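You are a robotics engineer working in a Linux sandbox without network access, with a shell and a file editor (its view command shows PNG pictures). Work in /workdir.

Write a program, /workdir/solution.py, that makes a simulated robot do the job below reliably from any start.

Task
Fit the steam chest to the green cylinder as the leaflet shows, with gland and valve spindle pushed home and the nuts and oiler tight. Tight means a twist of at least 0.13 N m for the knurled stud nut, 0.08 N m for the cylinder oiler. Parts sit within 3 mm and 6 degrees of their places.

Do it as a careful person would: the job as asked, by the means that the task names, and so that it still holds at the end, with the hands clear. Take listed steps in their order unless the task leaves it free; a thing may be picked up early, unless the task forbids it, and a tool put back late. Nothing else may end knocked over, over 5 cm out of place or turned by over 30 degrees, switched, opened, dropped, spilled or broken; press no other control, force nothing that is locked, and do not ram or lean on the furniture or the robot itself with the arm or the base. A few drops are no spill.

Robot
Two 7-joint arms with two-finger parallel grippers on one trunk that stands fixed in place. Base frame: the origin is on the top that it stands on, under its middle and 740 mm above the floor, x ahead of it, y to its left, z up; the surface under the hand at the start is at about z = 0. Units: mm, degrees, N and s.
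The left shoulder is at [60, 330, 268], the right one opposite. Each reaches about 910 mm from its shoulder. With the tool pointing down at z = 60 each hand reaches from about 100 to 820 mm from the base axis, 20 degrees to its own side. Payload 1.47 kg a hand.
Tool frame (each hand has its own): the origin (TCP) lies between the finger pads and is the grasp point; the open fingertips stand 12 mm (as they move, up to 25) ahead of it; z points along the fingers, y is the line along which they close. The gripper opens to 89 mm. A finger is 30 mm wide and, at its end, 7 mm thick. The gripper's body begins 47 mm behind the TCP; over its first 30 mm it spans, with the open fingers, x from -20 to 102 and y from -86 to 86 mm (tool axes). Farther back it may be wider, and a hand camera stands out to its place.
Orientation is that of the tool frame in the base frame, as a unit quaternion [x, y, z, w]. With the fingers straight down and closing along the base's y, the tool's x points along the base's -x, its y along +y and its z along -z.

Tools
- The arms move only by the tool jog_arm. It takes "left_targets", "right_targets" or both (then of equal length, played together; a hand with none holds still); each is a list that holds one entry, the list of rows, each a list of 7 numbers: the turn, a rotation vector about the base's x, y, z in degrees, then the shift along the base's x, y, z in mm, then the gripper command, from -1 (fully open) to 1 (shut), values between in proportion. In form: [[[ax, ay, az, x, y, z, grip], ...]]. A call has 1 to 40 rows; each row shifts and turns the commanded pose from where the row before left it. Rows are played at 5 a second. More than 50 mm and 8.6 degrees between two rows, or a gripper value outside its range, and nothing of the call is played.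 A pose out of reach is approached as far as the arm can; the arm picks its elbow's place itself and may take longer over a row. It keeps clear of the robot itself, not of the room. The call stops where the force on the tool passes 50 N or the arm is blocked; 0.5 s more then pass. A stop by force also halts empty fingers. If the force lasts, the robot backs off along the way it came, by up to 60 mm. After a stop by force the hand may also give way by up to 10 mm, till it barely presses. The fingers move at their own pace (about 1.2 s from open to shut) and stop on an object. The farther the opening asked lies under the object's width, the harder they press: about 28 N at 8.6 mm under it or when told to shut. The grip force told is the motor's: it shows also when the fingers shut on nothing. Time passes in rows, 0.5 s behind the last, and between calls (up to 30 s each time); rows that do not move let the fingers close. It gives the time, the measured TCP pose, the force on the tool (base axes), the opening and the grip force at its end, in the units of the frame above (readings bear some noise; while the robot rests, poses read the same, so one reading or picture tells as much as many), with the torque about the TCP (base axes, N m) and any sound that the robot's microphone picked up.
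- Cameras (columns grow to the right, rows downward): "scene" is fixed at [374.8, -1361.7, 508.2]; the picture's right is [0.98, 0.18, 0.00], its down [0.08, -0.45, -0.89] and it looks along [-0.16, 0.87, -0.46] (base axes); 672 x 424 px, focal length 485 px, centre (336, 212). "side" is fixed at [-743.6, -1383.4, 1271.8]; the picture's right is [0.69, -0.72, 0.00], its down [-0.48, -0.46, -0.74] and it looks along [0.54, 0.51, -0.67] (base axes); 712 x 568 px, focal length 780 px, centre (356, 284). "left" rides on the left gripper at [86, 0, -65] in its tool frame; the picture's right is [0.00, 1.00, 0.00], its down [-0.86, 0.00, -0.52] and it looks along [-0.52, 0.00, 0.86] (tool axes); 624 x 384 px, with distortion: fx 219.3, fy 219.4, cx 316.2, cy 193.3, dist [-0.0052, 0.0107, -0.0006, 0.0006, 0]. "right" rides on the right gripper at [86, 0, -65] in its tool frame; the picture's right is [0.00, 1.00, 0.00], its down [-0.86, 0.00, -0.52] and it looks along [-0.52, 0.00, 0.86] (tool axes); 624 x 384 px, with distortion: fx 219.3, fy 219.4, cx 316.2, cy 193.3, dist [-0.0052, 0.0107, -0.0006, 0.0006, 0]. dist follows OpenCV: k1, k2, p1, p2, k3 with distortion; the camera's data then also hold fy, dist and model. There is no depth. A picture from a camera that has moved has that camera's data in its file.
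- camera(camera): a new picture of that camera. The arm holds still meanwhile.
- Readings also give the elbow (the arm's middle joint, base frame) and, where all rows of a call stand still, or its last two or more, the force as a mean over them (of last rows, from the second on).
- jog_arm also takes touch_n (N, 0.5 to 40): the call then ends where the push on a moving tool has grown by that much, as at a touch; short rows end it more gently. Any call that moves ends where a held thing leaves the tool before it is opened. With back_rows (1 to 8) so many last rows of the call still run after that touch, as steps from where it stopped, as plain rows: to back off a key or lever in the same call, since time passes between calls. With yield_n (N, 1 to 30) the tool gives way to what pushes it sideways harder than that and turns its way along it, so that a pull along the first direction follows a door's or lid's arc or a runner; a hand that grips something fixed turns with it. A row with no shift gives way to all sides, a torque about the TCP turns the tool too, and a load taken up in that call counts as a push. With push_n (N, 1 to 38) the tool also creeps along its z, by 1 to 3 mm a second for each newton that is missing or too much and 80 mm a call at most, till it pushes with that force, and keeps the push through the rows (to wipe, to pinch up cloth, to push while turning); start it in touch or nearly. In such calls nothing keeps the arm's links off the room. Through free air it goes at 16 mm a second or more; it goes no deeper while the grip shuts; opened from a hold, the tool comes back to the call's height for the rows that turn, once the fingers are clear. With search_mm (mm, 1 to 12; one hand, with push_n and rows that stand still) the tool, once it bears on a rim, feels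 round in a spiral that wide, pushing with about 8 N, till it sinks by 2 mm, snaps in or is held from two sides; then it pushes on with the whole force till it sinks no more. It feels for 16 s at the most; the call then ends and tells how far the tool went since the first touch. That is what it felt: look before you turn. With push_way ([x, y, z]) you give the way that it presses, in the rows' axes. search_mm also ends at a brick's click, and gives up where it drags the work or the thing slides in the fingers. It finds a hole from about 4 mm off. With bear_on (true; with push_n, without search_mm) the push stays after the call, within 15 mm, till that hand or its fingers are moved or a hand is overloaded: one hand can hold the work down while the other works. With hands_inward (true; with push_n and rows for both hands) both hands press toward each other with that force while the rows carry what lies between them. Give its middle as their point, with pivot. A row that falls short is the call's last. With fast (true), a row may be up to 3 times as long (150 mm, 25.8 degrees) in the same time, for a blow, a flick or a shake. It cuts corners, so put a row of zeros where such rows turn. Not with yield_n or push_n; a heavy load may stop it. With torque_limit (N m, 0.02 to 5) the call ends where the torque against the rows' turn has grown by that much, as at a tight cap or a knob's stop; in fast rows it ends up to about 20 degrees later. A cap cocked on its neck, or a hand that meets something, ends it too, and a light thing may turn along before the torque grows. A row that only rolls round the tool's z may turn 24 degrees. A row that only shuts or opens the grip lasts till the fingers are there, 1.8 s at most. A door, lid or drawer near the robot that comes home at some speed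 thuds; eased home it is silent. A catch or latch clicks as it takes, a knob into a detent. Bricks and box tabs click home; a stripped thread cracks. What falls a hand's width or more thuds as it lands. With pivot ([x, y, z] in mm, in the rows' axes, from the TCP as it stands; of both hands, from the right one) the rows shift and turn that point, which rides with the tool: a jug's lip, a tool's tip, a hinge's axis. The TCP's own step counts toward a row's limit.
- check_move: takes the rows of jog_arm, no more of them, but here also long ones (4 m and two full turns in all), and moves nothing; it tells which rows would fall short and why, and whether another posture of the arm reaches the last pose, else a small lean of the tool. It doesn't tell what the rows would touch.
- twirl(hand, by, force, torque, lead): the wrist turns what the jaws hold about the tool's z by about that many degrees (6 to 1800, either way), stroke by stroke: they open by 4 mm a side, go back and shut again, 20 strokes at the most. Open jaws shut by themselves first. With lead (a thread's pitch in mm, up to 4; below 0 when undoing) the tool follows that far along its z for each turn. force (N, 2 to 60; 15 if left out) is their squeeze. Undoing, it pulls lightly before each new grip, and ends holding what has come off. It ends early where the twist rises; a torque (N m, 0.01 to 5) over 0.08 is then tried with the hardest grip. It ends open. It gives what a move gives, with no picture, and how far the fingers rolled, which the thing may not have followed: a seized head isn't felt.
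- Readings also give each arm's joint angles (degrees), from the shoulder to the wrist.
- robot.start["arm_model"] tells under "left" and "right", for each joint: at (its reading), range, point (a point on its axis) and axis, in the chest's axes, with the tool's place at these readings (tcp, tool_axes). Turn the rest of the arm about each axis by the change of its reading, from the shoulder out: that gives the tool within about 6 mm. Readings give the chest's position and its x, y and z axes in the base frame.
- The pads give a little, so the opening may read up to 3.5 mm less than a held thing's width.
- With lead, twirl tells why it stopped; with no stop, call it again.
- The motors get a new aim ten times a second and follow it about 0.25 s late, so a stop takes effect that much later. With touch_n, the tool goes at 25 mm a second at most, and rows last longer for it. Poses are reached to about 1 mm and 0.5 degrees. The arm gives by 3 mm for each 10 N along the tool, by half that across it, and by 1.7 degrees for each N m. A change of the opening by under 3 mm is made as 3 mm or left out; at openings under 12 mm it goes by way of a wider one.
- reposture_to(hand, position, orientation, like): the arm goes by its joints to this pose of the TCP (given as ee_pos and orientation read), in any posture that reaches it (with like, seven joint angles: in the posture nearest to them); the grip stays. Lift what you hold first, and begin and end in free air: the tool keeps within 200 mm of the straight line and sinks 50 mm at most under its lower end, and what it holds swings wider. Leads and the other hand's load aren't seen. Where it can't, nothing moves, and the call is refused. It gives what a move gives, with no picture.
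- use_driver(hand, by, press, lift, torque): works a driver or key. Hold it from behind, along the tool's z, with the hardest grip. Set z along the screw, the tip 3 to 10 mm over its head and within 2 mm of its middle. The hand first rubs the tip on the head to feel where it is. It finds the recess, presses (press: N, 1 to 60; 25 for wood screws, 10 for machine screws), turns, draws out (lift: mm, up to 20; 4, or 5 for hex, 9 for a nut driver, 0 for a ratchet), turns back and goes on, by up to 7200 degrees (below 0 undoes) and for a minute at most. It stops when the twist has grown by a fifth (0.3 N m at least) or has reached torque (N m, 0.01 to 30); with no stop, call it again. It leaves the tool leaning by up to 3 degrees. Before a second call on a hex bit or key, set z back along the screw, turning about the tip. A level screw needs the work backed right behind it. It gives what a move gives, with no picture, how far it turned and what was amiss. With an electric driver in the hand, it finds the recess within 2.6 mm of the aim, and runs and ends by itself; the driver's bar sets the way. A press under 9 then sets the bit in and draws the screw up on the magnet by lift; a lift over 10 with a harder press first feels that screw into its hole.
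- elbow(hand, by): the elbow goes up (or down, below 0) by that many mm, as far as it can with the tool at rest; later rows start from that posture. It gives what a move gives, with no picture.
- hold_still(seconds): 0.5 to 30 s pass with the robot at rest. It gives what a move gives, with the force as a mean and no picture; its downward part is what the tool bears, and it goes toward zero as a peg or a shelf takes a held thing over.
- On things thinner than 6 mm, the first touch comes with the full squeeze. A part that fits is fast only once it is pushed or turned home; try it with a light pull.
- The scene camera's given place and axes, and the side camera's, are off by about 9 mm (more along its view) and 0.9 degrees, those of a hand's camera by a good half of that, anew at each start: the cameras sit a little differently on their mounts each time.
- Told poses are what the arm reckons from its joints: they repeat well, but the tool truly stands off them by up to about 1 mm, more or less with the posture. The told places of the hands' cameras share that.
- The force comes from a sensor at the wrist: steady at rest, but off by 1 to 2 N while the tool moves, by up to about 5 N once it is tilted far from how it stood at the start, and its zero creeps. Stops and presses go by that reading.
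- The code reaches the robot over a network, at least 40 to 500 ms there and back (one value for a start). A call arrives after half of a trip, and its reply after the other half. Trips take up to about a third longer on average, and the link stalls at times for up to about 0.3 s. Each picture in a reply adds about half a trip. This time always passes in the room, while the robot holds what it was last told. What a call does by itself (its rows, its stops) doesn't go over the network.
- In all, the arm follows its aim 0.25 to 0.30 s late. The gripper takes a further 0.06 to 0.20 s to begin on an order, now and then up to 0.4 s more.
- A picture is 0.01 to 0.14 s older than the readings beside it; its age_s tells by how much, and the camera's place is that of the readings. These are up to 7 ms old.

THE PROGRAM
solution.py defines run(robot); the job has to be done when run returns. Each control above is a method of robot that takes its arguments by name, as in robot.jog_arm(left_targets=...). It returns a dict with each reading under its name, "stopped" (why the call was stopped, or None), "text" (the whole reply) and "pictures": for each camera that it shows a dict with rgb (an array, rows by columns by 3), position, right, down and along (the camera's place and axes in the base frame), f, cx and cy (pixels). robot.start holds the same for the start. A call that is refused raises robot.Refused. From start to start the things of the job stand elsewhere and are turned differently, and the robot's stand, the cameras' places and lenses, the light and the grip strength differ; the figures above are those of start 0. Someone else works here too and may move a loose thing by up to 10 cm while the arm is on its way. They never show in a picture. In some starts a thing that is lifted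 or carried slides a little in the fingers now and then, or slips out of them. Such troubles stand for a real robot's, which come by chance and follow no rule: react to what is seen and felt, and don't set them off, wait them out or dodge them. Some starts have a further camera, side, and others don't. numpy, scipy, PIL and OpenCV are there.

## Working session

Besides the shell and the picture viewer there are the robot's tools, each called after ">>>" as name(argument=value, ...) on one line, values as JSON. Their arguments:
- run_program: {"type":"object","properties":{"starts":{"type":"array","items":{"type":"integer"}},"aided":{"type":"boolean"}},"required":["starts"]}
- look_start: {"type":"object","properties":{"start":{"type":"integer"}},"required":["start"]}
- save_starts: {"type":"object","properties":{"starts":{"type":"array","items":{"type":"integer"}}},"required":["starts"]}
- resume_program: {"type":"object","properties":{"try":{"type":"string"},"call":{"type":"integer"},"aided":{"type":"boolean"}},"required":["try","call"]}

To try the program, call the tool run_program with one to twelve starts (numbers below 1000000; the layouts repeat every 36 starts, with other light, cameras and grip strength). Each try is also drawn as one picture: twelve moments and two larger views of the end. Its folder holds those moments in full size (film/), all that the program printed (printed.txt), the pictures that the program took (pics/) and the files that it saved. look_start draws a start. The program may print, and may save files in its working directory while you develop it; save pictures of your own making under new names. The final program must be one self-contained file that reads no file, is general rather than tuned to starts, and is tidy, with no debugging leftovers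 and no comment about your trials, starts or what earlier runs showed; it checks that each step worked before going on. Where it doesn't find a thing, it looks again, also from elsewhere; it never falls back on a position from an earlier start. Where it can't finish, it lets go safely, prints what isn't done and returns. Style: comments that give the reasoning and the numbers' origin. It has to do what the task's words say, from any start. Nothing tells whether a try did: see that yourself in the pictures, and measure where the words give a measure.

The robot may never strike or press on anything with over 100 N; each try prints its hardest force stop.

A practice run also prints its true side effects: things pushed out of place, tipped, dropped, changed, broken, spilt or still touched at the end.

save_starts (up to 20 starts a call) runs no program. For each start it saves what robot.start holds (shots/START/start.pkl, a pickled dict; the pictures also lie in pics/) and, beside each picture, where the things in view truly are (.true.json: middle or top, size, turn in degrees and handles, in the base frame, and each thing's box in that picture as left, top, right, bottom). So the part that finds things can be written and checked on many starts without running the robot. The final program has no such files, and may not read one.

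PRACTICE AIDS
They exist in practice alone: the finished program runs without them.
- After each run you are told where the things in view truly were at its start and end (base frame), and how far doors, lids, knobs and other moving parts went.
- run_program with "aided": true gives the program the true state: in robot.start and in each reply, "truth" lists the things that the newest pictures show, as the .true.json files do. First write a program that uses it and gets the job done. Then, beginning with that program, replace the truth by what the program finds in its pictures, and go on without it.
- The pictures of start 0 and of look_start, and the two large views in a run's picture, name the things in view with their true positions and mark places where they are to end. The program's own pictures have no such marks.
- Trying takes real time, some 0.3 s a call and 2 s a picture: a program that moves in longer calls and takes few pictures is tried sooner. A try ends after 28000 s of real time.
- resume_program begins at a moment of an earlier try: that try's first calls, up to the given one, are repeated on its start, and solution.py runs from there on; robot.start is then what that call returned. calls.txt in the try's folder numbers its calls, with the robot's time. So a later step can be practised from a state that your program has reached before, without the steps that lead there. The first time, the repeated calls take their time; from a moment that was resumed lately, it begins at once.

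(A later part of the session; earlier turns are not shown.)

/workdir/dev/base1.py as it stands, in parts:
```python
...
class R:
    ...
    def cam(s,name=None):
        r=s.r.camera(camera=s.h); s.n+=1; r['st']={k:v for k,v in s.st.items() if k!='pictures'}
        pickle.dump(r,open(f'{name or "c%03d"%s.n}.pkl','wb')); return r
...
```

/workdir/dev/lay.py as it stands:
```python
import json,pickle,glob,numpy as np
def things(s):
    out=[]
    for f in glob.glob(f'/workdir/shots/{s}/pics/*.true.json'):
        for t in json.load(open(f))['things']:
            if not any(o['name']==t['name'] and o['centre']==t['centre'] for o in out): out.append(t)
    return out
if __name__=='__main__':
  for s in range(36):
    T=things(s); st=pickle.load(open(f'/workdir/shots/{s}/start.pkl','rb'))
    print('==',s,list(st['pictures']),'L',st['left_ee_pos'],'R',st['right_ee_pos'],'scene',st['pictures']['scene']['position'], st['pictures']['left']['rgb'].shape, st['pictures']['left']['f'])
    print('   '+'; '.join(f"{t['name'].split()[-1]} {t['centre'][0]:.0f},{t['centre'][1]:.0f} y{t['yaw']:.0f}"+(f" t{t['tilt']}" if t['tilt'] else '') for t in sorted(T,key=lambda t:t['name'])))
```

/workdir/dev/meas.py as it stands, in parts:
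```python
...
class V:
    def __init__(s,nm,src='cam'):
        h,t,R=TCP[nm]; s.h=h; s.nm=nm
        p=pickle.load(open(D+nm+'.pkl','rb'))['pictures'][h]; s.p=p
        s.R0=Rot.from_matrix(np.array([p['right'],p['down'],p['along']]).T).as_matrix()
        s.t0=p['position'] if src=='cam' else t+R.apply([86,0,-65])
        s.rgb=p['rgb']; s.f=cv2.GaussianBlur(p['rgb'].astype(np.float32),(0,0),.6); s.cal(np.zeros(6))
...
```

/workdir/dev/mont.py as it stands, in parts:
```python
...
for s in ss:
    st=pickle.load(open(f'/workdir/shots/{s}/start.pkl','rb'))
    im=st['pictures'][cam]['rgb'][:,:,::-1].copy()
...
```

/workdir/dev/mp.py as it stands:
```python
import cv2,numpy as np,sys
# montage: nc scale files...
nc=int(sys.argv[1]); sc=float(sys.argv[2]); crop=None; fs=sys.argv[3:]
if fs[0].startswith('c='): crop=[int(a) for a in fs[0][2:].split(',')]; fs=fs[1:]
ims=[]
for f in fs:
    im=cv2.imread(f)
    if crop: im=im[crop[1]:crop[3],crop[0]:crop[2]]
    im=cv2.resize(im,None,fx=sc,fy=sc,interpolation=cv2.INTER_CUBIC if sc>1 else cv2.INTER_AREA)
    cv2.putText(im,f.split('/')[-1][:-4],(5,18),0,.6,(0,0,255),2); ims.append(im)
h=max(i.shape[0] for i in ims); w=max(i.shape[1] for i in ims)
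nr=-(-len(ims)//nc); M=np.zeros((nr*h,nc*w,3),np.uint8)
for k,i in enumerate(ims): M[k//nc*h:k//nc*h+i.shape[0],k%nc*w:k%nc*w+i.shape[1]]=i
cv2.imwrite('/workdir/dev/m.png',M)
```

```bash
cd /workdir; python dev/lay.py; ls runs/005_start5; cat shots/5/pics/000_scene.true.json | head -c 3000
```

```text
== 0 ['scene', 'right', 'left', 'side'] L [523.8, -20.5, 285.8] R [68.4, -730.4, 298.8] scene [  374.8 -1361.7   508.2] (384, 624, 3) 219.3
   gland 203,-331 y115; cover 373,-343 y100; gasket 180,-193 y-80; gasket 274,-177 y-80; oiler 68,-787 y15 t86; cap 381,5 y-90; bush 356,80 y-90; nut 441,65 y-90; nut 373,-879 y-91; nut 186,-572 y-175; nut 353,-837 y57; nut 269,-718 y-98; valve 175,-475 y32; rest 115,-688 y-117; chest 90,-546 y-114; spindle 117,-686 y-117 t15
== 1 ['scene', 'right', 'left', 'side'] L [359.4, 291.4, 316.1] R [389.9, -34.5, 335.0] scene [278.5 978.3 422. ] (384, 624, 3) 219.3
   gland 458,-149 y120; cover 367,289 y-88; gasket 338,426 y-89; gasket 434,427 y-89; oiler 342,-30 y-76 t86; cap 381,605 y-90; rack 386,427 y-89; cylinder 296,96 y-90; nut 398,-52 y-10; nut 168,-207 y66; nut 186,-156 y-127; nut 184,-17 y116; leaflet 596,157 y-91; valve 220,320 y-33; chest 162,66 y41; spindle 98,-102 y-102 t15
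== 2 ['scene', 'right', 'left', 'side'] L [390.7, -18.8, 366.6] R [372.4, -488.2, 314.5] scene [546.  598.1 398.6] (384, 624, 3) 219.3
   gland 323,-354 y119; cover 429,-310 y-108; gasket 154,67 y-100; gasket 249,50 y-100; oiler 382,-403 y152 t86; rack 202,58 y-100; cylinder 296,-204 y-90; nut 109,-398 y63; nut 387,-48 y86; nut 463,-526 y104; nut 71,-519 y10; leaflet 600,-211 y-88; valve 453,2 y-2; rest 204,-477 y-109; chest 117,-194 y-13; spindle 205,-475 y-109 t15
== 3 ['scene', 'right', 'left', 'side'] L [318.9, -31.8, 365.3] R [68.4, -730.3, 378.8] scene [ -140.7 -1211.7   417.1] (384, 624, 3) 219.3
   gland 106,-561 y-25; cover 417,-287 y-43; gasket 296,-99 y-117; gasket 382,-143 y-117; oiler 91,-673 y87 t86; cap 381,105 y-90; bush 356,180 y-90; rack 339,-121 y-117; nut 218,-610 y-157; nut 154,-501 y-131; nut 397,-439 y-45; nut 380,-642 y-67; valve 474,-52 y33; chest 113,-168 y112; spoke 256,125 y1; spindle 272,-578 y-92 t15
== 4 ['scene', 'right', 'left', 'side'] L [462.7, -12.1, 349.7] R [413.2, -489.6, 273.8] scene [ 242.2  -67.7 1053.1] (384, 624, 3) 219.3
   gland 294,-80 y159; cover 418,-303 y-67; gasket 151,141 y-111; gasket 240,108 y-111; oiler 189,-238 y45 t86; cylinder 296,-204 y-90; nut 207,-118 y31; nut 324,-470 y-73; nut 289,-425 y-33; nut 394,-419 y-115; leaflet 601,-168 y-91; valve 119,-235 y-7; rest 178,-356 y-70; chest 438,-135 y103; spindle 178,-352 y-70 t15
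== 5 ['scene', 'right', 'left', 'side'] L [420.1, 193.6, 289.8] R [409.9, -215.2, 304.8] scene [ 184.6 -839.9  420.7] (384, 624, 3) 219.3
   gland 337,-248 y81; cover 332,-135 y-175; gasket 208,308 y-84; gasket 303,318 y-84; oiler 440,-246 y30 t86; rack 255,313 y-84; cylinder 296,-4 y-90; nut 471,-3 y140; nut 140,20 y61; nut 409,60 y-169; nut 244,-230 y-122; leaflet 610,1 y-90; valve 186,191 y128; rest 280,-327 y-91; chest 375,160 y-134; spindle 280,-324 y-91 t15
== 6 ['scene', 'right', 'left', 'side'] L [400.3, 231.8, 332.9] R [364.1, -144.4, 353.8] scene [ 432.7 -813.7  532.6] (384, 624, 3) 219.3
   gland 295,-309 y-133; cover 415,61 y86; gasket 260,311 y-66; gasket 347,350 y-66; oiler 184,-403 y-109 t86; rack 304,330 y-66; cylinder 296,-4 y-90; nut 367,-121 y-16; nut 197,-22 y7; nut 156,-119 y-116; nut 203,-189 y21; leaflet 601,-12 y-90; valve 350,158 y67; rest 283,-166 y-113; chest 131,162 y-1; spindle 285,-164 y-113 t15
== 7 ['scene', 'right', 'left', 'side'] L [439.1, 147.0, 297.2] R [359.2, -156.9, 346.5] scene [ 430.  -850.   509.1] (384, 624, 3) 219.3
   gland 231,-424 y96; cover 426,21 y-20; gasket 211,353 y-96; gasket 306,343 y-96; oiler 313,-317 y44 t86; rack 259,348 y-96; cylinder 296,-4 y-90; nut 362,-239 y-150; nut 378,-128 y-49; nut 386,148 y-72; nut 209,-3 y-26; leaflet 601,25 y-92; valve 108,22 y-36; rest 208,-296 y-83; chest 153,117 y-48; spindle 209,-293 y-83 t15
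== 8 ['scene', 'right', 'left', 'side'] L [428.7, 174.1, 304.3] R [425.7, -181.3, 285.5] scene [ 237.6 -812.   457.2] (384, 624, 3) 219.3
   gland 111,-86 y-71; cover 91,99 y-53; gasket 275,239 y-79; gasket 369,256 y-79; oiler 300,-160 y133 t86; rack 322,247 y-79; cylinder 296,-4 y-90; nut 376,-71 y-110; nut 266,-304 y134; nut 201,-66 y-150; nut 410,145 y152; leaflet 575,84 y-88; valve 198,48 y-130; rest 230,-214 y-79; chest 409,7 y92; spindle 230,-211 y-79 t15
== 9 ['scene', 'right', 'left', 'side'] L [395.6, 239.9, 284.6] R [448.6, -111.9, 269.3] scene [-91.1  14.4 778. ] (384, 624, 3) 219.3
   gland 392,-4 y155; cover 408,163 y-177; gasket 302,287 y-63; gasket 387,331 y-63; oiler 294,-158 y-13 t86; cap 381,505 y-90; rack 344,309 y-63; cylinder 296,-4 y-90; nut 83,80 y-102; nut 312,-280 y147; nut 261,162 y160; nut 262,-207 y-48; leaflet 596,-4 y-92; valve 171,-6 y-137; chest 155,185 y145; spindle 117,-203 y-67 t15
== 10 ['scene', 'right', 'left', 'side'] L [386.7, 60.4, 302.8] R [413.0, -363.4, 291.8] scene [599.5 619.4 378.2] (384, 624, 3) 219.3
   gland 459,-164 y163; cover 266,-42 y79; gasket 246,115 y-103; gasket 340,93 y-103; oiler 87,-498 y95 t86; rack 293,104 y-103; cylinder 296,-204 y-90; nut 355,-351 y-154; nut 383,-281 y103; nut 308,-351 y85; nut 274,-412 y-4; leaflet 604,-152 y-92; valve 335,192 y86; rest 197,-423 y-81; chest 94,-129 y149; spindle 197,-420 y-81 t15
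== 11 ['scene', 'right', 'left', 'side'] L [433.7, 160.2, 278.9] R [354.5, -166.3, 346.2] scene [  38.5 -972.   397.9] (384, 624, 3) 219.3
   gland 422,-236 y12; cover 342,85 y-87; gasket 186,223 y-91; gasket 282,222 y-91; oiler 344,-462 y60 t86; cap 381,405 y-90; rack 234,223 y-91; cylinder 296,-104 y-90; nut 494,-282 y104; nut 211,-35 y-91; nut 148,-364 y146; nut 201,-145 y123; leaflet 598,-18 y-90; valve 468,246 y174; chest 420,-87 y-125; spindle 214,-368 y-69 t15
== 12 ['scene', 'right', 'left', 'side'] L [319.5, -24.8, 378.7] R [68.2, -730.3, 300.9] scene [   75.1 -1185.2   348.4] (384, 624, 3) 219.3
   gland 364,-385 y177; cover 357,-164 y-156; gasket 167,-13 y-73; gasket 259,15 y-73; oiler 84,-550 y3 t86; gear -44,-985 y-56; rack 213,1 y-73; gear 81,-990 y-73; nut 265,-585 y106; nut 264,-675 y-173; nut 407,-489 y-71; nut 344,-497 y165; valve 272,-472 y48; rest 175,-593 y-85; chest 159,-191 y46; spindle 175,-590 y-85 t15
== 13 ['scene', 'right', 'left', 'side'] L [379.2, 98.1, 313.9] R [411.7, -278.0, 329.5] scene [113.7 793.5 437.3] (384, 624, 3) 219.3
   gland 197,-180 y177; cover 386,75 y97; gasket 328,263 y-119; gasket 411,215 y-119; oiler 353,-352 y4 t86; rack 370,239 y-119; cylinder 296,-104 y-90; nut 404,-109 y-80; nut 520,-329 y49; nut 194,-81 y43; nut 180,-277 y-164; leaflet 597,-5 y-92; valve 146,-32 y61; rest 199,-367 y-118; chest 236,51 y16; spindle 201,-365 y-118 t15
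== 14 ['scene', 'right', 'left', 'side'] L [462.3, 26.6, 359.7] R [374.1, -272.5, 353.7] scene [384.2 656.  475.1] (384, 624, 3) 219.3
   gland 428,-311 y-97; cover 413,63 y-161; gasket 119,131 y-121; gasket 201,82 y-121; oiler 308,-407 y-77 t86; cylinder 296,-104 y-90; nut 364,-220 y-8; nut 208,-175 y-1; nut 185,-112 y94; nut 242,-251 y140; leaflet 608,-176 y-90; valve 318,87 y137; rest 215,-362 y-101; chest 168,-39 y-175; spindle 216,-359 y-101 t15
== 15 ['scene', 'right', 'left', 'side'] L [462.8, -3.6, 350.8] R [68.7, -730.4, 299.6] scene [ 435.6 -299.8 1066.1] (384, 624, 3) 219.3
   gland 331,-453 y-71; cover 390,-130 y102; gasket 171,-20 y-91; gasket 267,-21 y-91; oiler 331,-400 y-82 t86; cap 331,155 y-90; gear -44,-985 y-56; gear 81,-990 y-73; nut 336,-353 y-2; nut 215,-547 y21; nut 212,-613 y-62; nut 163,-456 y139; valve 205,-179 y-144; rest 62,-513 y-120; chest 77,-161 y-129; spindle 64,-511 y-120 t15
== 16 ['scene', 'right', 'left', 'side'] L [362.3, 287.9, 334.1] R [381.1, -89.1, 337.3] scene [ 310.3 -789.9  537.8] (384, 624, 3) 219.3
   gland 535,-208 y-34; cover 445,251 y-98; gasket 205,318 y-67; gasket 293,356 y-67; oiler 384,-307 y101 t86; cap 381,505 y-90; rack 249,337 y-67; cylinder 296,-4 y-90; nut 174,-2 y-77; nut 125,-60 y105; nut 278,-248 y-59; nut 426,-90 y-21; leaflet 594,61 y-90; valve 277,189 y123; chest 423,96 y-175; spindle 108,-178 y-89 t15
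== 17 ['scene', 'right', 'left', 'side'] L [319.4, -26.9, 379.0] R [375.2, -425.2, 351.7] scene [ 402.3 -993.2  488.2] (384, 624, 3) 219.3
   gland 438,-398 y36; cover 443,36 y-80; gasket 116,66 y-96; gasket 211,56 y-96; oiler 376,-276 y99 t86; rack 163,61 y-96; cylinder 296,-204 y-90; nut 449,-84 y-21; nut 150,-197 y145; nut 385,-114 y-34; nut 271,-498 y-87; leaflet 595,-255 y-92; valve 178,-263 y-55; rest 169,-473 y-70; chest 175,-114 y-29; spindle 169,-470 y-70 t15
== 18 ['scene', 'right', 'left', 'side'] L [383.2, 259.5, 375.4] R [385.9, -69.0, 359.6] scene [ 402.  -827.7  434. ] (384, 624, 3) 219.3
   gland 358,-73 y-32; cover 353,128 y-89; gasket 230,350 y-95; gasket 326,342 y-95; oiler 141,-3 y43 t86; rack 278,346 y-95; cylinder 246,46 y-90; nut 347,-363 y-41; nut 323,-173 y-74; nut 361,37 y-148; nut 418,23 y14; leaflet 541,91 y-90; valve 401,211 y-78; rest 221,-153 y-79; chest 22,127 y59; spindle 221,-150 y-79 t15
== 19 ['scene', 'right', 'left', 'side'] L [342.4, 189.9, 361.4] R [444.0, -128.5, 281.8] scene [  61.8 -955.9  361.6] (384, 624, 3) 219.3
   gland 379,-221 y-126; cover 452,172 y-3; gasket 225,229 y-84; gasket 320,239 y-84; oiler 390,-94 y-78 t86; cap 381,405 y-90; rack 273,234 y-84; cylinder 296,-104 y-90; nut 209,-462 y-120; nut 446,-58 y150; nut 471,-382 y-56; nut 186,-132 y64; leaflet 602,-102 y-90; valve 528,238 y-78; chest 288,81 y141; spindle 191,-351 y-106 t15
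== 20 ['scene', 'right', 'left', 'side'] L [342.4, 190.7, 366.8] R [373.4, -120.4, 338.6] scene [-92.7   1.8 775.4] (384, 624, 3) 219.3
   gland 333,-365 y-154; cover 404,176 y-51; gasket 363,335 y-99; gasket 458,320 y-99; oiler 384,-57 y120 t86; rack 410,328 y-99; cylinder 296,-4 y-90; nut 364,-142 y172; nut 184,-27 y40; nut 438,-174 y119; nut 119,-108 y49; leaflet 598,20 y-88; valve 98,30 y-113; rest 288,-264 y-123; chest 155,133 y-66; spindle 290,-261 y-123 t15
== 21 ['scene', 'right', 'left', 'side'] L [376.4, 107.8, 298.9] R [445.6, -321.1, 286.9] scene [ 535.7 -848.7  405.9] (384, 624, 3) 219.3
   gland 113,-96 y82; cover 380,-47 y-37; gasket 293,180 y-107; gasket 385,151 y-107; oiler 38,-144 y-153 t86; rack 339,166 y-107; cylinder 246,-154 y-90; nut 237,-282 y132; nut 384,-145 y-138; nut 160,-65 y166; nut 104,-189 y-105; leaflet 554,-208 y-89; valve 429,45 y97; rest 214,-402 y-65; chest 117,49 y-7; spindle 214,-399 y-65 t15
== 22 ['scene', 'right', 'left', 'side'] L [389.2, -43.0, 294.8] R [394.3, -452.3, 291.4] scene [  337.2 -1185.8   327.8] (384, 624, 3) 219.3
   gland 410,-177 y-24; cover 160,-196 y-175; gasket 139,15 y-89; gasket 235,17 y-89; oiler 56,-438 y77 t86; rack 187,16 y-89; cylinder 296,-304 y-90; nut 201,-298 y108; nut 450,-126 y-115; nut 392,-126 y178; nut 307,-421 y-29; leaflet 600,-396 y-93; valve 339,14 y72; rest 248,-621 y-106; chest 468,26 y-38; spindle 250,-619 y-106 t15
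== 23 ['scene', 'right', 'left', 'side'] L [402.3, 229.0, 286.3] R [385.7, -68.3, 343.2] scene [487.2 908.1 494.9] (384, 624, 3) 219.3
   gland 198,61 y-43; cover 361,143 y97; gasket 306,271 y-94; gasket 402,264 y-94; oiler 385,18 y-107 t86; rack 354,267 y-94; cylinder 296,-4 y-90; nut 100,-105 y-109; nut 299,-274 y83; nut 505,-263 y26; nut 107,-252 y48; leaflet 559,117 y-91; valve 137,410 y36; rest 355,-169 y-98; chest 194,149 y-157; spindle 356,-166 y-98 t15
== 24 ['scene', 'right', 'left', 'side'] L [517.1, -26.7, 280.7] R [68.6, -730.5, 309.4] scene [ -243.1 -1697.3   438.4] (384, 624, 3) 219.3
   gland 211,-604 y-92; cover 419,-337 y-54; gasket 257,-138 y-88; gasket 353,-134 y-88; oiler 362,-890 y141 t86; cap 381,55 y-90; bush 356,130 y-90; nut 441,115 y-90; nut 437,-422 y50; nut 157,-677 y-35; nut 138,-610 y162; nut 164,-430 y129; board 356,130 y-90; valve 333,-44 y90; chest 277,-263 y-46; spindle 302,-621 y-53 t15
== 25 ['scene', 'right', 'left', 'side'] L [318.4, -31.1, 364.8] R [69.0, -730.3, 301.0] scene [ -125.  -1124.8   403.2] (384, 624, 3) 219.3
   gland 142,-582 y18; cover 329,-158 y-5; gasket 245,53 y-93; gasket 341,49 y-93; oiler 196,-447 y145 t86; gear 6,-935 y-56; rack 293,51 y-93; gear 131,-940 y-73; nut 189,-301 y62; nut 341,-528 y120; nut 440,-398 y-100; nut 382,-667 y164; valve 199,-222 y-55; rest 287,-570 y-87; chest 130,-97 y154; spindle 287,-567 y-87 t15
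== 26 ['scene', 'right', 'left', 'side'] L [383.1, 259.9, 335.2] R [318.7, -27.4, 373.6] scene [ 448.3 1007.   414.6] (384, 624, 3) 219.3
   gland 491,-192 y92; cover 426,99 y-126; gasket 251,312 y-125; gasket 329,257 y-125; oiler 334,-179 y-169 t86; rack 290,285 y-125; cylinder 296,96 y-90; nut 454,-1 y-26; nut 216,119 y28; nut 204,-150 y-136; nut 215,43 y-15; leaflet 607,79 y-89; valve 361,-93 y133; rest 270,-159 y-83; chest 132,464 y-93; spindle 271,-156 y-83 t15
== 27 ['scene', 'right', 'left', 'side'] L [544.6, 24.5, 278.1] R [345.6, -307.7, 346.7] scene [  283.4 -1053.5   427.2] (384, 624, 3) 219.3
   gland 116,-210 y21; cover 486,143 y22; gasket 216,122 y-85; gasket 312,130 y-85; oiler 300,-376 y85 t86; cap 381,305 y-90; rack 264,126 y-85; cylinder 296,-204 y-90; nut 231,-335 y-53; nut 205,-237 y-129; nut 167,-161 y10; nut 488,-491 y-56; leaflet 608,-175 y-89; valve 373,-61 y21; chest 176,-27 y44; spindle 148,-447 y-101 t15
== 28 ['scene', 'right', 'left', 'side'] L [381.7, 88.2, 378.9] R [419.1, -272.5, 331.0] scene [ 585.  -840.3  539.8] (384, 624, 3) 219.3
   gland 68,-146 y98; cover 520,177 y-10; gasket 111,190 y-82; gasket 206,203 y-82; oiler 281,-387 y178 t86; rack 158,197 y-82; cylinder 296,-104 y-90; nut 286,-233 y113; nut 229,-246 y66; nut 152,-218 y158; nut 172,-151 y130; leaflet 567,-129 y-87; valve 411,-39 y122; rest 226,-375 y-90; chest 140,15 y132; spindle 227,-372 y-90 t15
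== 29 ['scene', 'right', 'left', 'side'] L [512.3, 395.2, 274.5] R [379.8, -94.2, 368.7] scene [ 528.6 -754.5  523.7] (384, 624, 3) 219.3
   gland 145,48 y-127; cover 311,133 y-177; gasket 207,301 y-64; gasket 293,343 y-64; oiler 236,-139 y-62 t86; cap 381,505 y-90; bush 356,580 y-90; cylinder 296,-4 y-90; nut 441,565 y-90; nut 517,-256 y-98; nut 422,-164 y32; nut 329,-311 y-62; nut 37,-190 y-147; valve 415,-86 y-3; chest 157,161 y134; spindle 310,-196 y-109 t15
== 30 ['scene', 'right', 'left', 'side'] L [461.4, -31.1, 354.8] R [68.2, -730.4, 323.1] scene [ 530.3 -371.2 1029.5] (384, 624, 3) 219.3
   gland 429,-373 y42; cover 392,-279 y89; gasket 164,11 y-122; gasket 245,-40 y-122; oiler 288,-651 y53 t86; cap 381,155 y-90; gear 6,-985 y-56; gear 131,-990 y-73; nut 338,-600 y108; nut 212,-700 y-19; nut 234,-617 y100; nut 206,-432 y168; valve 205,-273 y-54; rest 102,-581 y-114; chest 215,-183 y33; spindle 104,-579 y-114 t15
== 31 ['scene', 'right', 'left', 'side'] L [462.2, -25.2, 313.2] R [368.4, -549.3, 365.3] scene [ 580.7 -909.5  498.6] (384, 624, 3) 219.3
   gland 447,-230 y-41; cover 126,-209 y-32; gasket 248,164 y-111; gasket 337,129 y-111; oiler 320,-417 y14 t86; rack 293,147 y-111; cylinder 296,-204 y-90; nut 421,-102 y-52; nut 265,-453 y94; nut 261,-399 y-61; nut 380,-247 y-112; leaflet 591,-238 y-91; valve 341,-25 y68; rest 129,-455 y-116; chest 130,-15 y23; spindle 131,-453 y-116 t15
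== 32 ['scene', 'right', 'left', 'side'] L [262.0, 675.8, 378.1] R [318.8, -33.1, 366.3] scene [ 454.  -735.   513.1] (384, 624, 3) 219.3
   gland 85,101 y98; cover 307,203 y11; gasket 202,330 y-75; gasket 295,354 y-75; oiler 331,-236 y-79 t86; cylinder 296,-4 y-90; nut 384,-113 y-129; nut 402,-264 y162; nut 370,-25 y-180; nut 506,-231 y-167; valve 145,198 y44; chest 122,-19 y93; spoke 256,681 y1; spoke 256,642 y0; spoke 256,603 y-1; spindle 111,-181 y-85 t15
== 33 ['scene', 'right', 'left', 'side'] L [366.9, 282.6, 342.6] R [380.2, -96.1, 334.0] scene [ 483.5 -686.   390.6] (384, 624, 3) 219.3
   gland 457,-23 y-30; cover 408,82 y107; gasket 239,314 y-79; gasket 334,331 y-79; oiler 122,-242 y-42 t86; rack 287,323 y-79; cylinder 296,-4 y-90; nut 366,-122 y61; nut 175,-52 y174; nut 205,157 y108; nut 200,62 y73; leaflet 610,48 y-90; valve 451,191 y-150; rest 260,-174 y-74; chest 81,131 y127; spindle 260,-171 y-74 t15
== 34 ['scene', 'right', 'left', 'side'] L [463.1, -0.0, 313.6] R [68.8, -730.4, 324.3] scene [ -309.3 -1075.5   437. ] (384, 624, 3) 219.3
   gland 195,-490 y-79; cover 224,-188 y-65; gasket 296,-5 y-88; gasket 392,-1 y-88; oiler 176,-754 y-101 t86; cap 381,155 y-90; rack 344,-3 y-88; nut 165,-404 y159; nut 269,-466 y-134; nut 213,-302 y-8; nut 421,-387 y89; leaflet 564,-227 y-92; valve 61,-113 y99; rest 232,-625 y-68; chest 75,-511 y152; spindle 232,-622 y-68 t15
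== 35 ['scene', 'right', 'left', 'side'] L [409.0, 216.4, 304.6] R [372.5, -121.4, 330.8] scene [ 339.6 -839.1  430.9] (384, 624, 3) 219.3
   gland 403,-299 y-90; cover 467,333 y28; gasket 176,202 y-106; gasket 268,177 y-106; oiler 162,-283 y119 t86; rack 222,190 y-106; cylinder 296,-4 y-90; nut 308,-145 y-86; nut 70,-53 y90; nut 87,11 y-25; nut 250,-166 y-77; leaflet 600,15 y-90; valve 291,294 y-24; rest 287,-276 y-66; chest 434,-54 y129; spindle 286,-273 y-66 t15
calls.txt
chest0.pkl
chest0.png
chest1.pkl
chest1.png
chest2.pkl
chest2.png
cover0.pkl
cover0.png
cover1.pkl
cover1.png
cyl1.pkl
cyl1.png
cyl10.pkl
cyl10.png
cyl2.pkl
cyl2.png
cyl3.pkl
cyl3.png
cyl4.pkl
cyl4.png
cyl5.pkl
cyl5.png
cyl6.pkl
cyl6.png
cyl7.pkl
cyl7.png
cyl8.pkl
cyl8.png
cyl9.pkl
cyl9.png
film
film.png
gasket0.pkl
gasket0.png
gasket1.pkl
gasket1.png
gland0.pkl
gland0.png
gland1.pkl
gland1.png
gland2.pkl
gland2.png
nut0.pkl
nut0.png
oiler0.pkl
oiler0.png
oiler1.pkl
oiler1.png
oiler2.pkl
oiler2.png
oiler3.pkl
oiler3.png
pics
printed.txt
solution.py
spin0.pkl
spin0.png
spin1.pkl
spin1.png
valve0.pkl
valve0.png
valve1.pkl
valve1.png
{"time_s": 0.0, "things": [{"name": "copper gasket", "centre": [208.0, 308.0, 21.0], "size": [96.0, 58.0, 2.0], "yaw": -84.0, "tilt": 0, "foot_top_z": [20.0, 22.0], "box": [272, 195, 302, 211]}, {"name": "steam chest", "centre": [375.0, 160.0, 13.0], "size": [96.0, 58.0, 26.0], "yaw": -134.0, "tilt": 0, "foot_top_z": [0.0, 26.0], "box": [356, 211, 390, 242]}, {"name": "slide valve", "centre": [186.0, 191.0, 11.0], "size": [30.0, 28.0, 22.0], "yaw": 128.0, "tilt": 0, "foot_top_z": [0.0, 22.0], "box": [269, 217, 288, 234]}, {"name": "brass gland", "centre": [337.0, -248.0, 10.0], "size": [26.0, 23.0, 20.0], "yaw": 81.0, "tilt": 0, "foot_top_z": [0.0, 20.0], "box": [384, 328,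 401, 347]}, {"name": "valve spindle", "centre": [280.0, -324.0, 25.0], "size": [128.0, 15.0, 15.0], "yaw": -91.0, "tilt": 15, "foot_top_z": [16.0, 34.0], "box": [353, 337, 379, 409]}, {"name": "copper gasket", "centre": [303.0, 318.0, 21.0], "size": [96.0, 58.0, 2.0], "yaw": -84.0, "tilt": 0, "foot_top_z": [20.0, 22.0], "box": [311, 192, 342, 207]}, {"name": "chest cover", "centre": [332.0, -135.0, 13.0], "size": [96.0, 58.0, 26.0], "yaw": -175.0, "tilt": 0, "foot_top_z": [0.0, 26.0], "box": [341, 288, 408, 316]}, {"name": "cylinder oiler", "centre": [440.0, -246.0, 12.0], "size": [26.0, 26.0, 38.0], "yaw": 30.0, "tilt": 86, "foot_top_z": [-2.0, 27.0], "box": [451, 322, 476, 343]}, {"name": "knurled stud nut", "centre": [471.0, -3.0, 6.0], "size": [18.0, 18.0, 12.0], "yaw": 140.0, "tilt": 0, "foot_top_z": [0.0, 12.0], "box": [428, 255, 438, 264]}, {"name": "knurled stud nut", "centre": [140.0, 20.0, 6.0], "size": [18.0, 18.0, 12.0], "yaw": 61.0, "tilt": 0, "foot_top_z": [0.0, 12.0], "box": [250, 259, 260, 268]}, {"name": "knurled stud nut", "centre": [409.0, 60.0, 6.0], "size": [18.0, 18.0, 12.0], "yaw": -169.0, "tilt": 0, "foot_top_z": [0.0, 12.0], "box": [388, 243, 398, 251]}, {"name": "knurled stud nut", "centre": [244.0, -230.0, 6.0], "size": [18.0, 18.0, 12.0], "yaw": -122.0, "tilt": 0, "foot_top_z": [0.0, 12.0], "box": [319, 331, 332, 345]}, {"name": "green cylinder", "centre": [296.0, -4.0, 65.0], "size": [162.0, 100.0, 130.0], "yaw": -90.0, "tilt": 0, "foot_top_z": [0.0, 130.0], "box": [310, 190, 372, 279]}, {"name": "leaflet", "centre": [610.0, 1.0, 133.0], "size": [420.0, 193.0, 265.0], "yaw": -90.0, "tilt": 0, "foot_top_z": [0.0, 265.0], "box": [423, 101, 630, 321]}, {"name": "spindle rest", "centre": [280.0, -327.0, 14.0], "size": [100.0, 35.0, 27.0], "yaw":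 -91.0, "tilt": 0, "foot_top_z": [0.0, 27.0], "box": [343, 347, 384, 416]}, {"name": "gasket rack", "centre": [255.0, 313.0, 10.0], "size": [75.0, 170.0, 20.0], "yaw": -84.0, "tilt": 0, "foot_top_z": [0.0, 20.0], "box": [269, 195, 344, 218]}]}
```

View /workdir/start0/pics/000_scene.png

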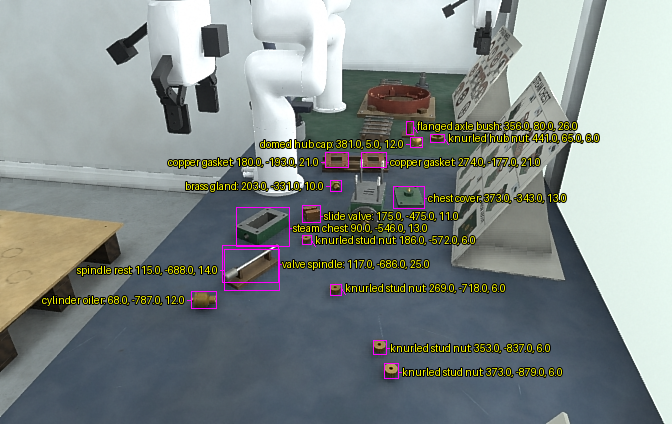

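View /workdir/start0/pics/000_side.png

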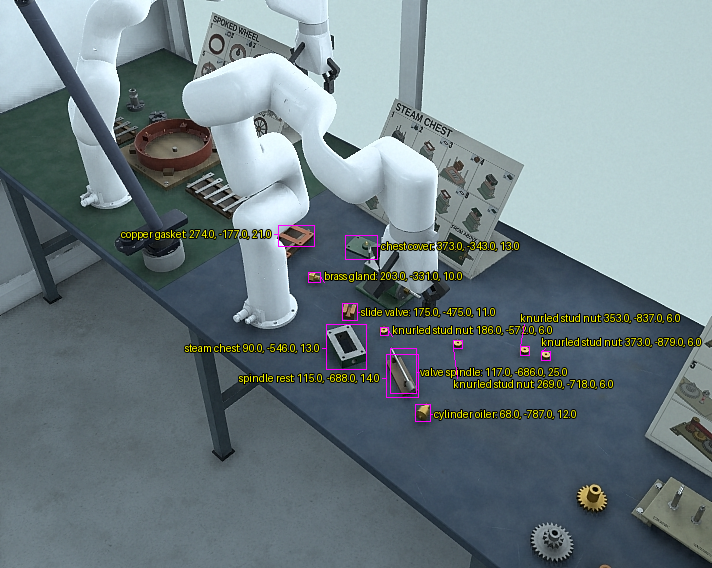

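```bash
cd /workdir; python dev/mp.py 3 1 runs/005_start5/{cyl1,cyl5,cyl8,chest0,chest1,cover1,gasket0,gland1,nut0,oiler1,spin0,valve1}.png; cat runs/005_start5/printed.txt | cut -c1-200
```

```text
cyl1 right [296.    7.4 169.4] [296.2, 6.5, 169.3] (90, 0) [90.2  0.5  0.2] [45.0, -7.2, 9.6, 135.0, 2.0, 51.8, 143.2] None 19.2
cyl2 right [296.   -2.1 137. ] [295.7, -1.5, 136.6] (90, 25) [90.2 25.1  0. ] [57.4, -13.6, -6.3, 154.1, 37.0, 23.9, 108.7] None 24.9
cyl3 right [302.8  10.2 169.4] [302.9, 9.8, 168.7] (135, 0) [ 1.352e+02 -5.000e-01 -1.000e-01] [52.7, -5.6, 1.9, 133.4, -0.3, 52.1, 99.7] None 31.7
cyl4 right [305.6  17.  169.4] [305.4, 17.2, 168.9] (180, 0) [-179.7   -0.3    0.2] [53.8, -4.2, 1.1, 132.0, -0.4, 52.3, 54.9] None 37.6
cyl5 right [331.7  17.  148.2] [331.3, 17.6, 148.8] (180, 25) [-179.8   25.1   -0.3] [51.7, 13.7, -8.9, 113.1, 19.9, 73.4, 33.5] None 43.5
cyl6 right [262.3  17.  192.9] [263.5, 16.7, 193.0] (180, -28) [ 1.796e+02 -2.780e+01 -1.000e-01] [58.6, -16.5, 11.8, 144.4, -32.1, 46.6, 91.9] None 47.6
cyl7 right [302.8  23.8 169.4] [303.5, 24.0, 170.1] (225, 0) [-1.352e+02 -1.000e-01  1.000e-01] [65.9, -3.5, -10.2, 130.9, -1.0, 52.5, 11.5] None 54.4
cyl8 right [296.   26.6 169.4] [295.8, 26.6, 169.7] (270, 0) [-90.   -0.1  -0.2] [66.4, -3.9, -9.9, 131.4, -0.6, 52.5, -33.1] None 60.6
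cyl9 right [296.   46.3 151. ] [296.7, 45.8, 151.0] (270, 20) [-90.1  20.   -0.1] [73.0, 13.9, -11.5, 111.5, -6.8, 72.6, -25.6] None 66.0
cyl10 right [286.4  17.  169.4] [286.6, 17.2, 169.5] (0, 0) [ 0.1 -0.  -0.1] [70.6, -6.3, -13.4, 133.9, -1.9, 52.3, -121.7] None 73.4
gland0 right [ 340.1 -228.4   54.6] [341.1, -228.6, 54.0] (81, 0) [81.1 -0.1  0.1] [13.3, -11.7, 7.2, 163.3, 3.0, 28.5, 116.7] None 85.7
gland1 right [ 317.4 -244.9   54.6] [317.8, -244.0, 54.2] (171, 0) [ 1.708e+02 -1.000e-01  1.000e-01] [33.4, -18.0, -17.7, 168.3, -11.4, 29.4, 35.6] None 94.0
gland2 right [ 333.9 -267.6   54.6] [334.2, -267.6, 54.6] (261, 0) [-99.   -0.2  -0. ] [56.2, -21.9, -50.7, 165.3, -31.7, 33.0, -46.0] None 102.3
oiler0 right [ 457.2 -236.1   56.6] [456.9, -236.0, 57.1] (30, 0) [30.3  0.3 -0.3] [16.3, 6.2, -2.9, 142.0, 0.2, 31.5, 162.9] None 114.2
oiler1 right [ 430.1 -228.8   56.6] [430.2, -228.3, 57.4] (120, 0) [ 1.197e+02 -1.000e-01 -2.000e-01] [27.3, 2.5, -11.8, 146.7, 1.0, 30.6, 75.0] None 122.5
oiler2 right [ 422.8 -255.9   56.6] [422.8, -255.5, 56.4] (210, 0) [-1.499e+02  1.000e-01 -1.000e-01] [38.6, 0.7, -26.9, 149.1, 0.7, 30.4, -19.1] None 130.7
oiler3 right [ 449.9 -263.2   56.6] [449.4, -263.1, 56.9] (300, 0) [-60.4  -0.2   0.3] [54.4, 6.1, -43.9, 144.4, 8.5, 31.3, -116.1] None 139.0
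nut0 right [ 224.2 -230.    50.6] [224.6, -229.9, 51.3] (180, 0) [179.5  -0.6  -0.5] [78.5, -79.0, -74.1, 178.0, -74.3, 79.1, 77.0] None 149.3
spin0 right [ 280.  -310.4   79.8] [279.8, -310.1, 79.7] (90, 0) [90. -0.  0.] [55.6, -65.2, -63.2, 171.7, -60.2, 69.2, 137.7] None 157.4
spin1 right [ 266.4 -324.    79.8] [267.3, -323.8, 79.5] (180, 0) [ 1.795e+02 -5.000e-01 -1.000e-01] [60.5, -95.6, -71.8, 172.4, -73.0, 97.6, 53.6] None 165.3
cover0 right [ 332.  -121.4   62.8] [332.0, -121.8, 62.3] (90, 0) [89.6 -0.2 -0.3] [106.0, -14.8, -72.0, 153.7, -26.7, 33.8, 147.6] None 173.6
cover1 right [ 318.4 -135.    62.8] [319.1, -134.3, 62.9] (180, 0) [-180.    -0.    -0.5] [114.1, -47.4, -82.7, 153.1, -61.8, 55.3, 81.2] None 181.8
gasket0 left [301.3 334.1  71.6] [301.8, 333.8, 71.7] (96, 0) [95.9 -0.2  0. ] [18.9, -31.8, -25.9, 172.7, -21.6, 38.4, -70.4] None 197.7
gasket1 left [286.9 316.3  71.6] [286.9, 317.4, 71.3] (186, 0) [-1.74e+02 -5.00e-01  1.00e-01] [0.1, -34.6, 4.4, 176.4, 4.2, 37.7, 6.4] None 205.8
chest0 left [386.3 171.7  70.6] [386.0, 171.9, 70.7] (46, 0) [45.9 -0.2 -0.2] [38.9, -3.4, -13.3, 150.6, -1.1, 32.5, -107.6] None 214.9
chest1 left [363.3 171.3  70.6] [363.5, 171.2, 70.7] (136, 0) [ 1.36e+02 -1.00e-01  1.00e-01] [23.7, -6.9, 4.1, 154.6, 1.0, 32.1, -17.3] None 222.9
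chest2 left [363.7 148.3  70.6] [363.7, 148.4, 69.6] (226, 0) [-134.    -0.4    0.2] [10.6, -5.0, 20.8, 152.4, 2.7, 32.0, 75.1] None 230.8
valve0 left [176.  203.8  61.6] [175.2, 203.5, 61.7] (128, 0) [127.9  -0.3   0. ] [90.5, -93.0, -72.3, 181.1, -72.3, 92.5, 39.4] None 240.1
valve1 left [173.2 181.   61.6] [173.7, 181.3, 62.1] (218, 0) [-1.421e+02  3.000e-01  1.000e-01] [82.2, -57.6, -49.5, 181.0, -49.8, 56.8, 120.9] None 248.4
```

View /workdir/dev/m.png

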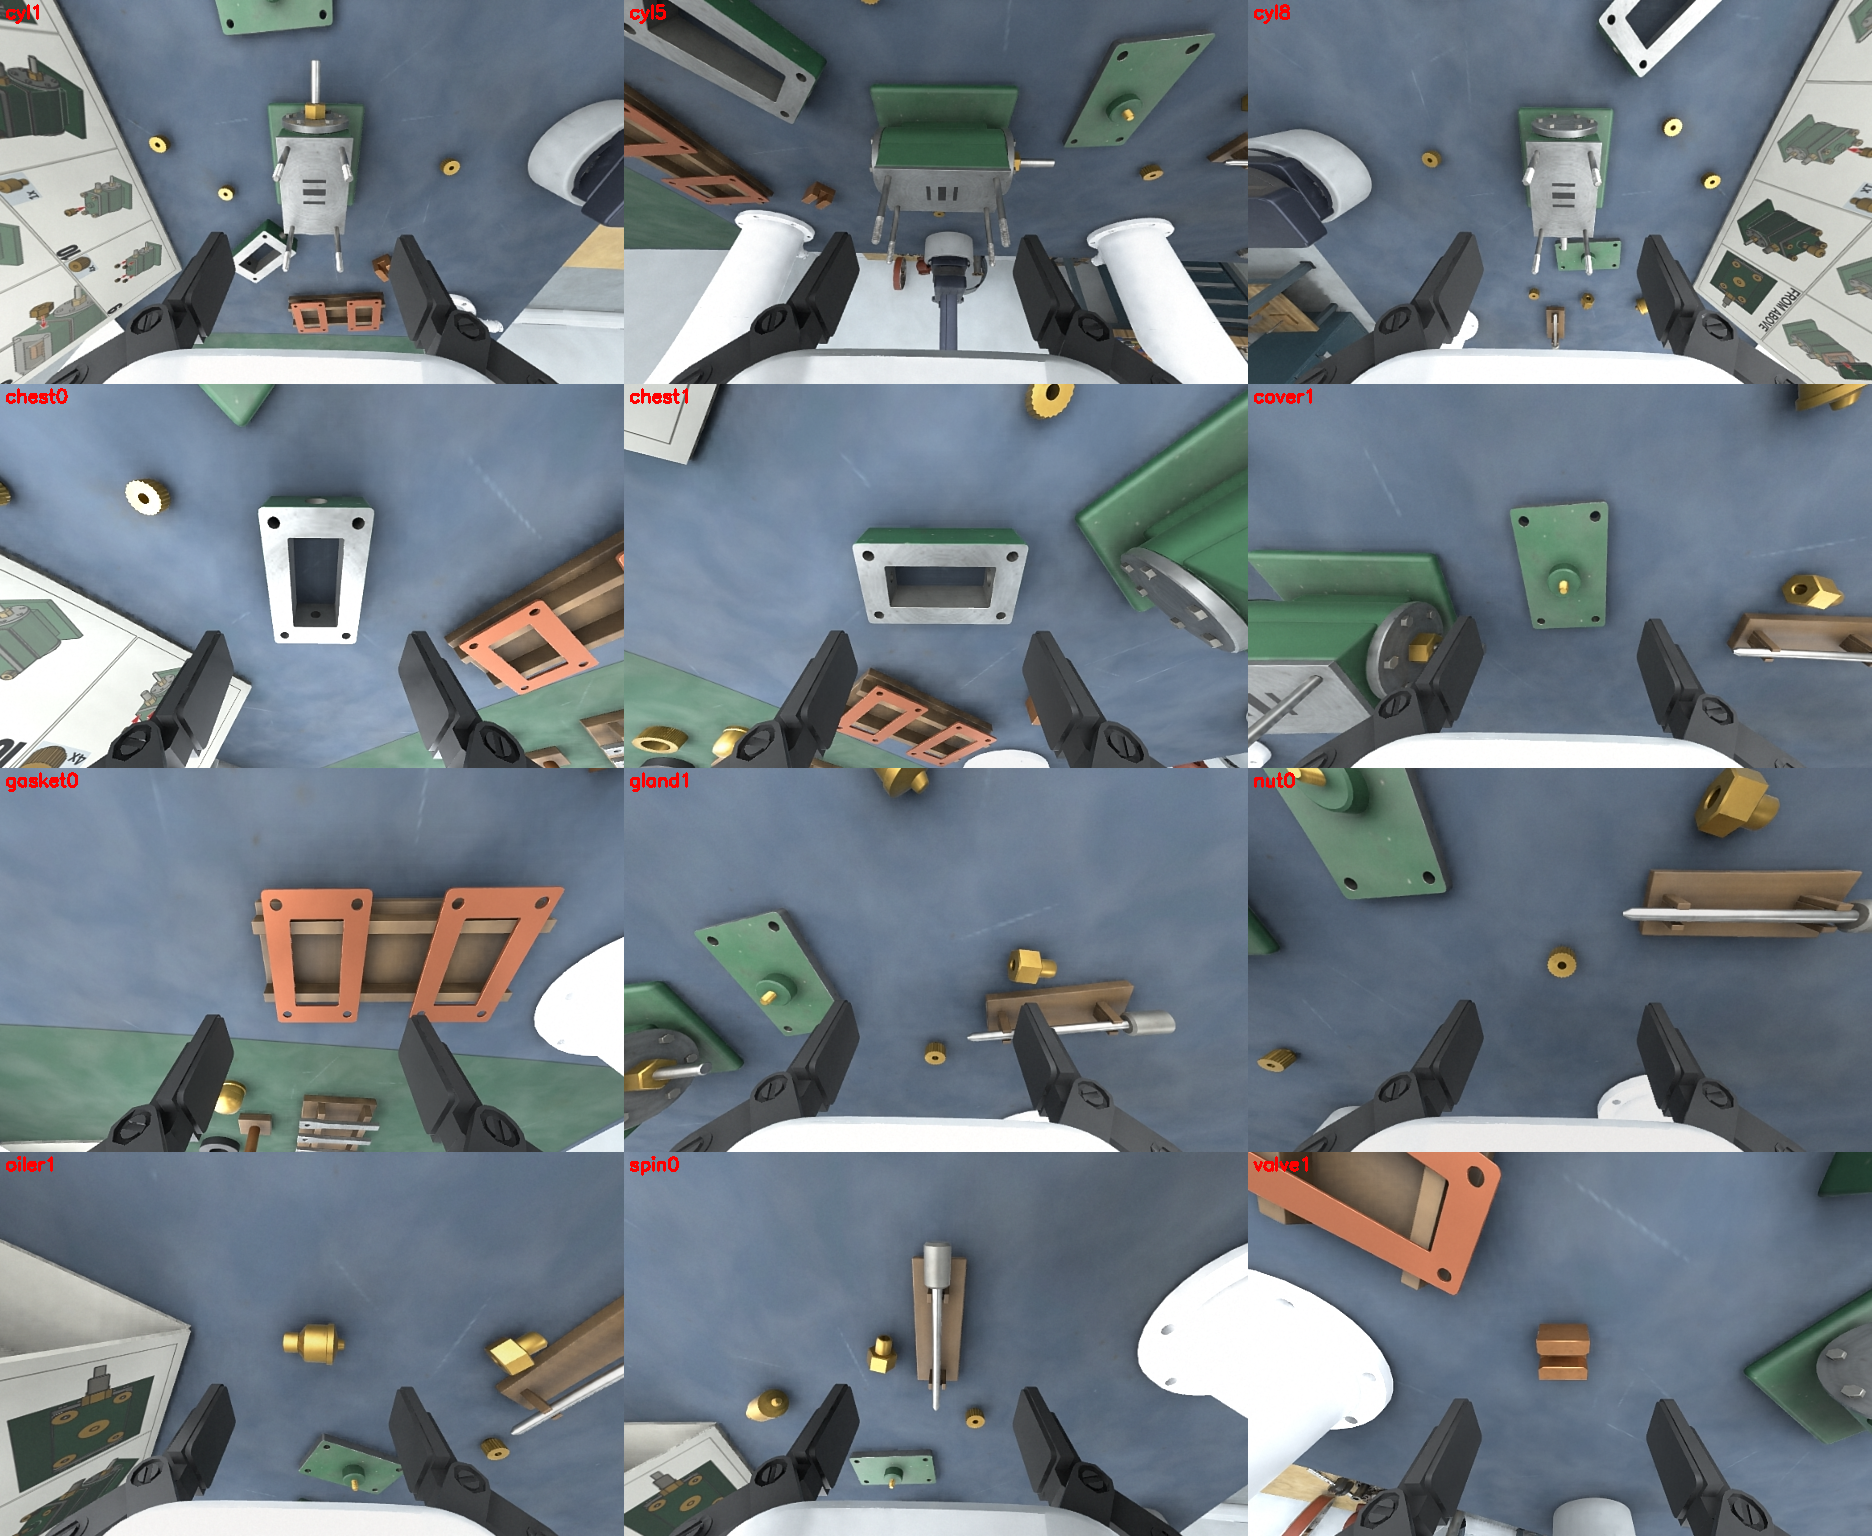

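```bash
cd /workdir; cat > dev/handpic.py <<'E'
import pickle,numpy as np,cv2,sys
sys.path.insert(0,'/workdir/dev')
ims=[]
L=[]
for s in range(36):
    st=pickle.load(open(f'shots/{s}/start.pkl','rb')); p=st['pictures']['scene']
    for h in ('left','right'):
        t=np.array(st[h+'_ee_pos']); c=np.array(p['position']); d=t+[0,0,90]-c
        R=np.array([p['right'],p['down'],p['along']]); q=R@d; u=q[:2]/q[2]*p['f']+[p['cx'],p['cy']]
        if 30<u[0]<p['rgb'].shape[1]-30 and 50<u[1]<p['rgb'].shape[0]: L.append((np.linalg.norm(d)/p['f'],s,h,np.degrees(np.arctan2(d[1],d[0])),u))
L.sort(key=lambda a:a[0])
for l in L[:14]: print(l)
for _,s,h,az,u in L[:6]:
    st=pickle.load(open(f'shots/{s}/start.pkl','rb')); p=st['pictures']['scene']
    t=np.array(st[h+'_ee_pos']); c=np.array(p['position']); R=np.array([p['right'],p['down'],p['along']])
    k=2; a,b=np.meshgrid(np.arange(-150,150,1/k),np.arange(260,-40,-1/k))
    P=t+np.stack([a,0*a,b],-1); q=(P-c)@R.T; uv=(q[...,:2]/q[...,2:]*p['f']+[p['cx'],p['cy']]).astype(np.float32)
    im=cv2.remap(p['rgb'][:,:,::-1],uv[...,0],uv[...,1],cv2.INTER_CUBIC); ov=im.copy()
    for x in range(-150,150,50): cv2.line(ov,((x+150)*k,0),((x+150)*k,600),(0,0,255) if x==0 else (0,255,255),1)
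    for z in range(0,260,50): cv2.line(ov,(0,(260-z)*k),(600,(260-z)*k),(0,0,255) if z==0 else (0,255,255),1)
    im=cv2.addWeighted(im,.6,ov,.4,0); cv2.putText(im,f'{s} {h} az{az:.0f}',(5,590),0,.7,(0,0,255),2); ims.append(im)
cv2.imwrite('dev/m.png',np.vstack([np.hstack(ims[:3]),np.hstack(ims[3:])]))
st=pickle.load(open(f'shots/5/start.pkl','rb')); print(st.keys()); print(st['arm_model']['right'])
E
python dev/handpic.py; head -20 runs/031_start5/calls.txt | cut -c1-250
```

```text
(np.float64(1.04487934862624), 21, 'right', np.float64(99.69110286198585), array([453.5506433,  58.5559006]))
(np.float64(1.2023312605810152), 23, 'left', np.float64(-97.12605474858839), array([232.22737296,  76.05920035]))
(np.float64(1.2892760130485323), 8, 'right', np.float64(73.39331213807323), array([481.27187074,  64.9832928 ]))
(np.float64(1.3238290604025258), 30, 'left', np.float64(101.45241066448804), array([640.64319787, 320.84672093]))
(np.float64(1.341938574380213), 4, 'left', np.float64(14.152350370722186), array([188.12562624, 398.55843118]))
(np.float64(1.4664451634310682), 0, 'right', np.float64(115.88951083055413), array([198.89803035,  61.01117413]))
(np.float64(1.6944820219801502), 4, 'right', np.float64(-67.9368290345909), array([115.19008854,  67.11139436]))
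(np.float64(1.745155473050303), 24, 'right', np.float64(72.13048103545546), array([281.22461049, 102.19292253]))
(np.float64(1.7548454986507813), 19, 'right', np.float64(65.20641856295609), array([372.80580598,  50.95540313]))
(np.float64(1.898979121415537), 20, 'left', np.float64(23.46822318482559), array([225.0216059,  50.0774551]))
(np.float64(1.9730040675444183), 20, 'right', np.float64(-14.690908520756393), array([415.28603237,  56.63173144]))
(np.float64(2.370760158819794), 9, 'left', np.float64(24.85944179424543), array([279.10123222,  84.28021652]))
(np.float64(2.453723668120992), 9, 'right', np.float64(-13.17126853412023), array([445.48266679,  96.82980954]))
(np.float64(3.15309790281222), 24, 'left', np.float64(65.53227704172457), array([349.60281571, 101.18931934]))
dict_keys(['stopped', 'text', 'clock', 'left_ee_pos', 'left_orientation', 'left_force', 'left_wrist_torque', 'left_width', 'left_grasp_force', 'left_joint angles', 'left_elbow', 'right_ee_pos', 'right_orientation', 'right_force', 'right_wrist_torque', 'right_width', 'right_grasp_force', 'right_joint angles', 'right_elbow', 'chest position', 'chest axes', 'pictures', 'arm_model'])
{'at': [78.83, -35.04, -46.47, 124.39, -24.92, 82.15, -138.31], 'range': [[-175.0, 175.0], [-116.0, 118.0], [-175.0, 175.0], [-3.0, 181.0], [-175.0, 175.0], [-95.0, 178.0], [-175.0, 175.0]], 'point': [[60.0, -330.0, 0.0], [60.0, -330.0, 0.0], [27.4, -495.0, 239.9], [70.5, -473.4, 260.7], [352.7, -265.7, 283.7], [352.7, -265.7, 283.7], [409.6, -215.2, 186.8]], 'axis': [[0.0, 0.0, 1.0], [-0.981, 0.1938, 0.0], [-0.1113, -0.5632, 0.8188], [-0.5606, 0.7159, 0.4162], [0.74, 0.6587, -0.1361], [-0.665, 0.7468, -0.0013], [0.0013, -0.0007, -1.0]], 'slides': [False, False, False, False, False, False, False], 'tcp': [409.8, -215.3, 37.0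], 'tool_axes': [[-1.0, 0.0002, -0.0013], [0.0002, 1.0, -0.0007], [0.0013, -0.0007, -1.0]]}
1 7.0 s jog_arm
2 8.6 s jog_arm
3 12.1 s jog_arm
4 13.9 s jog_arm
5 15.0 s jog_arm
6 16.1 s jog_arm
7 16.5 s camera
8 18.2 s jog_arm
9 19.9 s jog_arm
10 20.2 s camera
11 21.7 s jog_arm
12 23.4 s jog_arm
13 26.7 s jog_arm
14 28.0 s jog_arm
15 29.9 s jog_arm
16 31.0 s jog_arm
17 31.4 s camera
18 34.1 s jog_arm
19 36.9 s jog_arm
20 37.2 s camera
```

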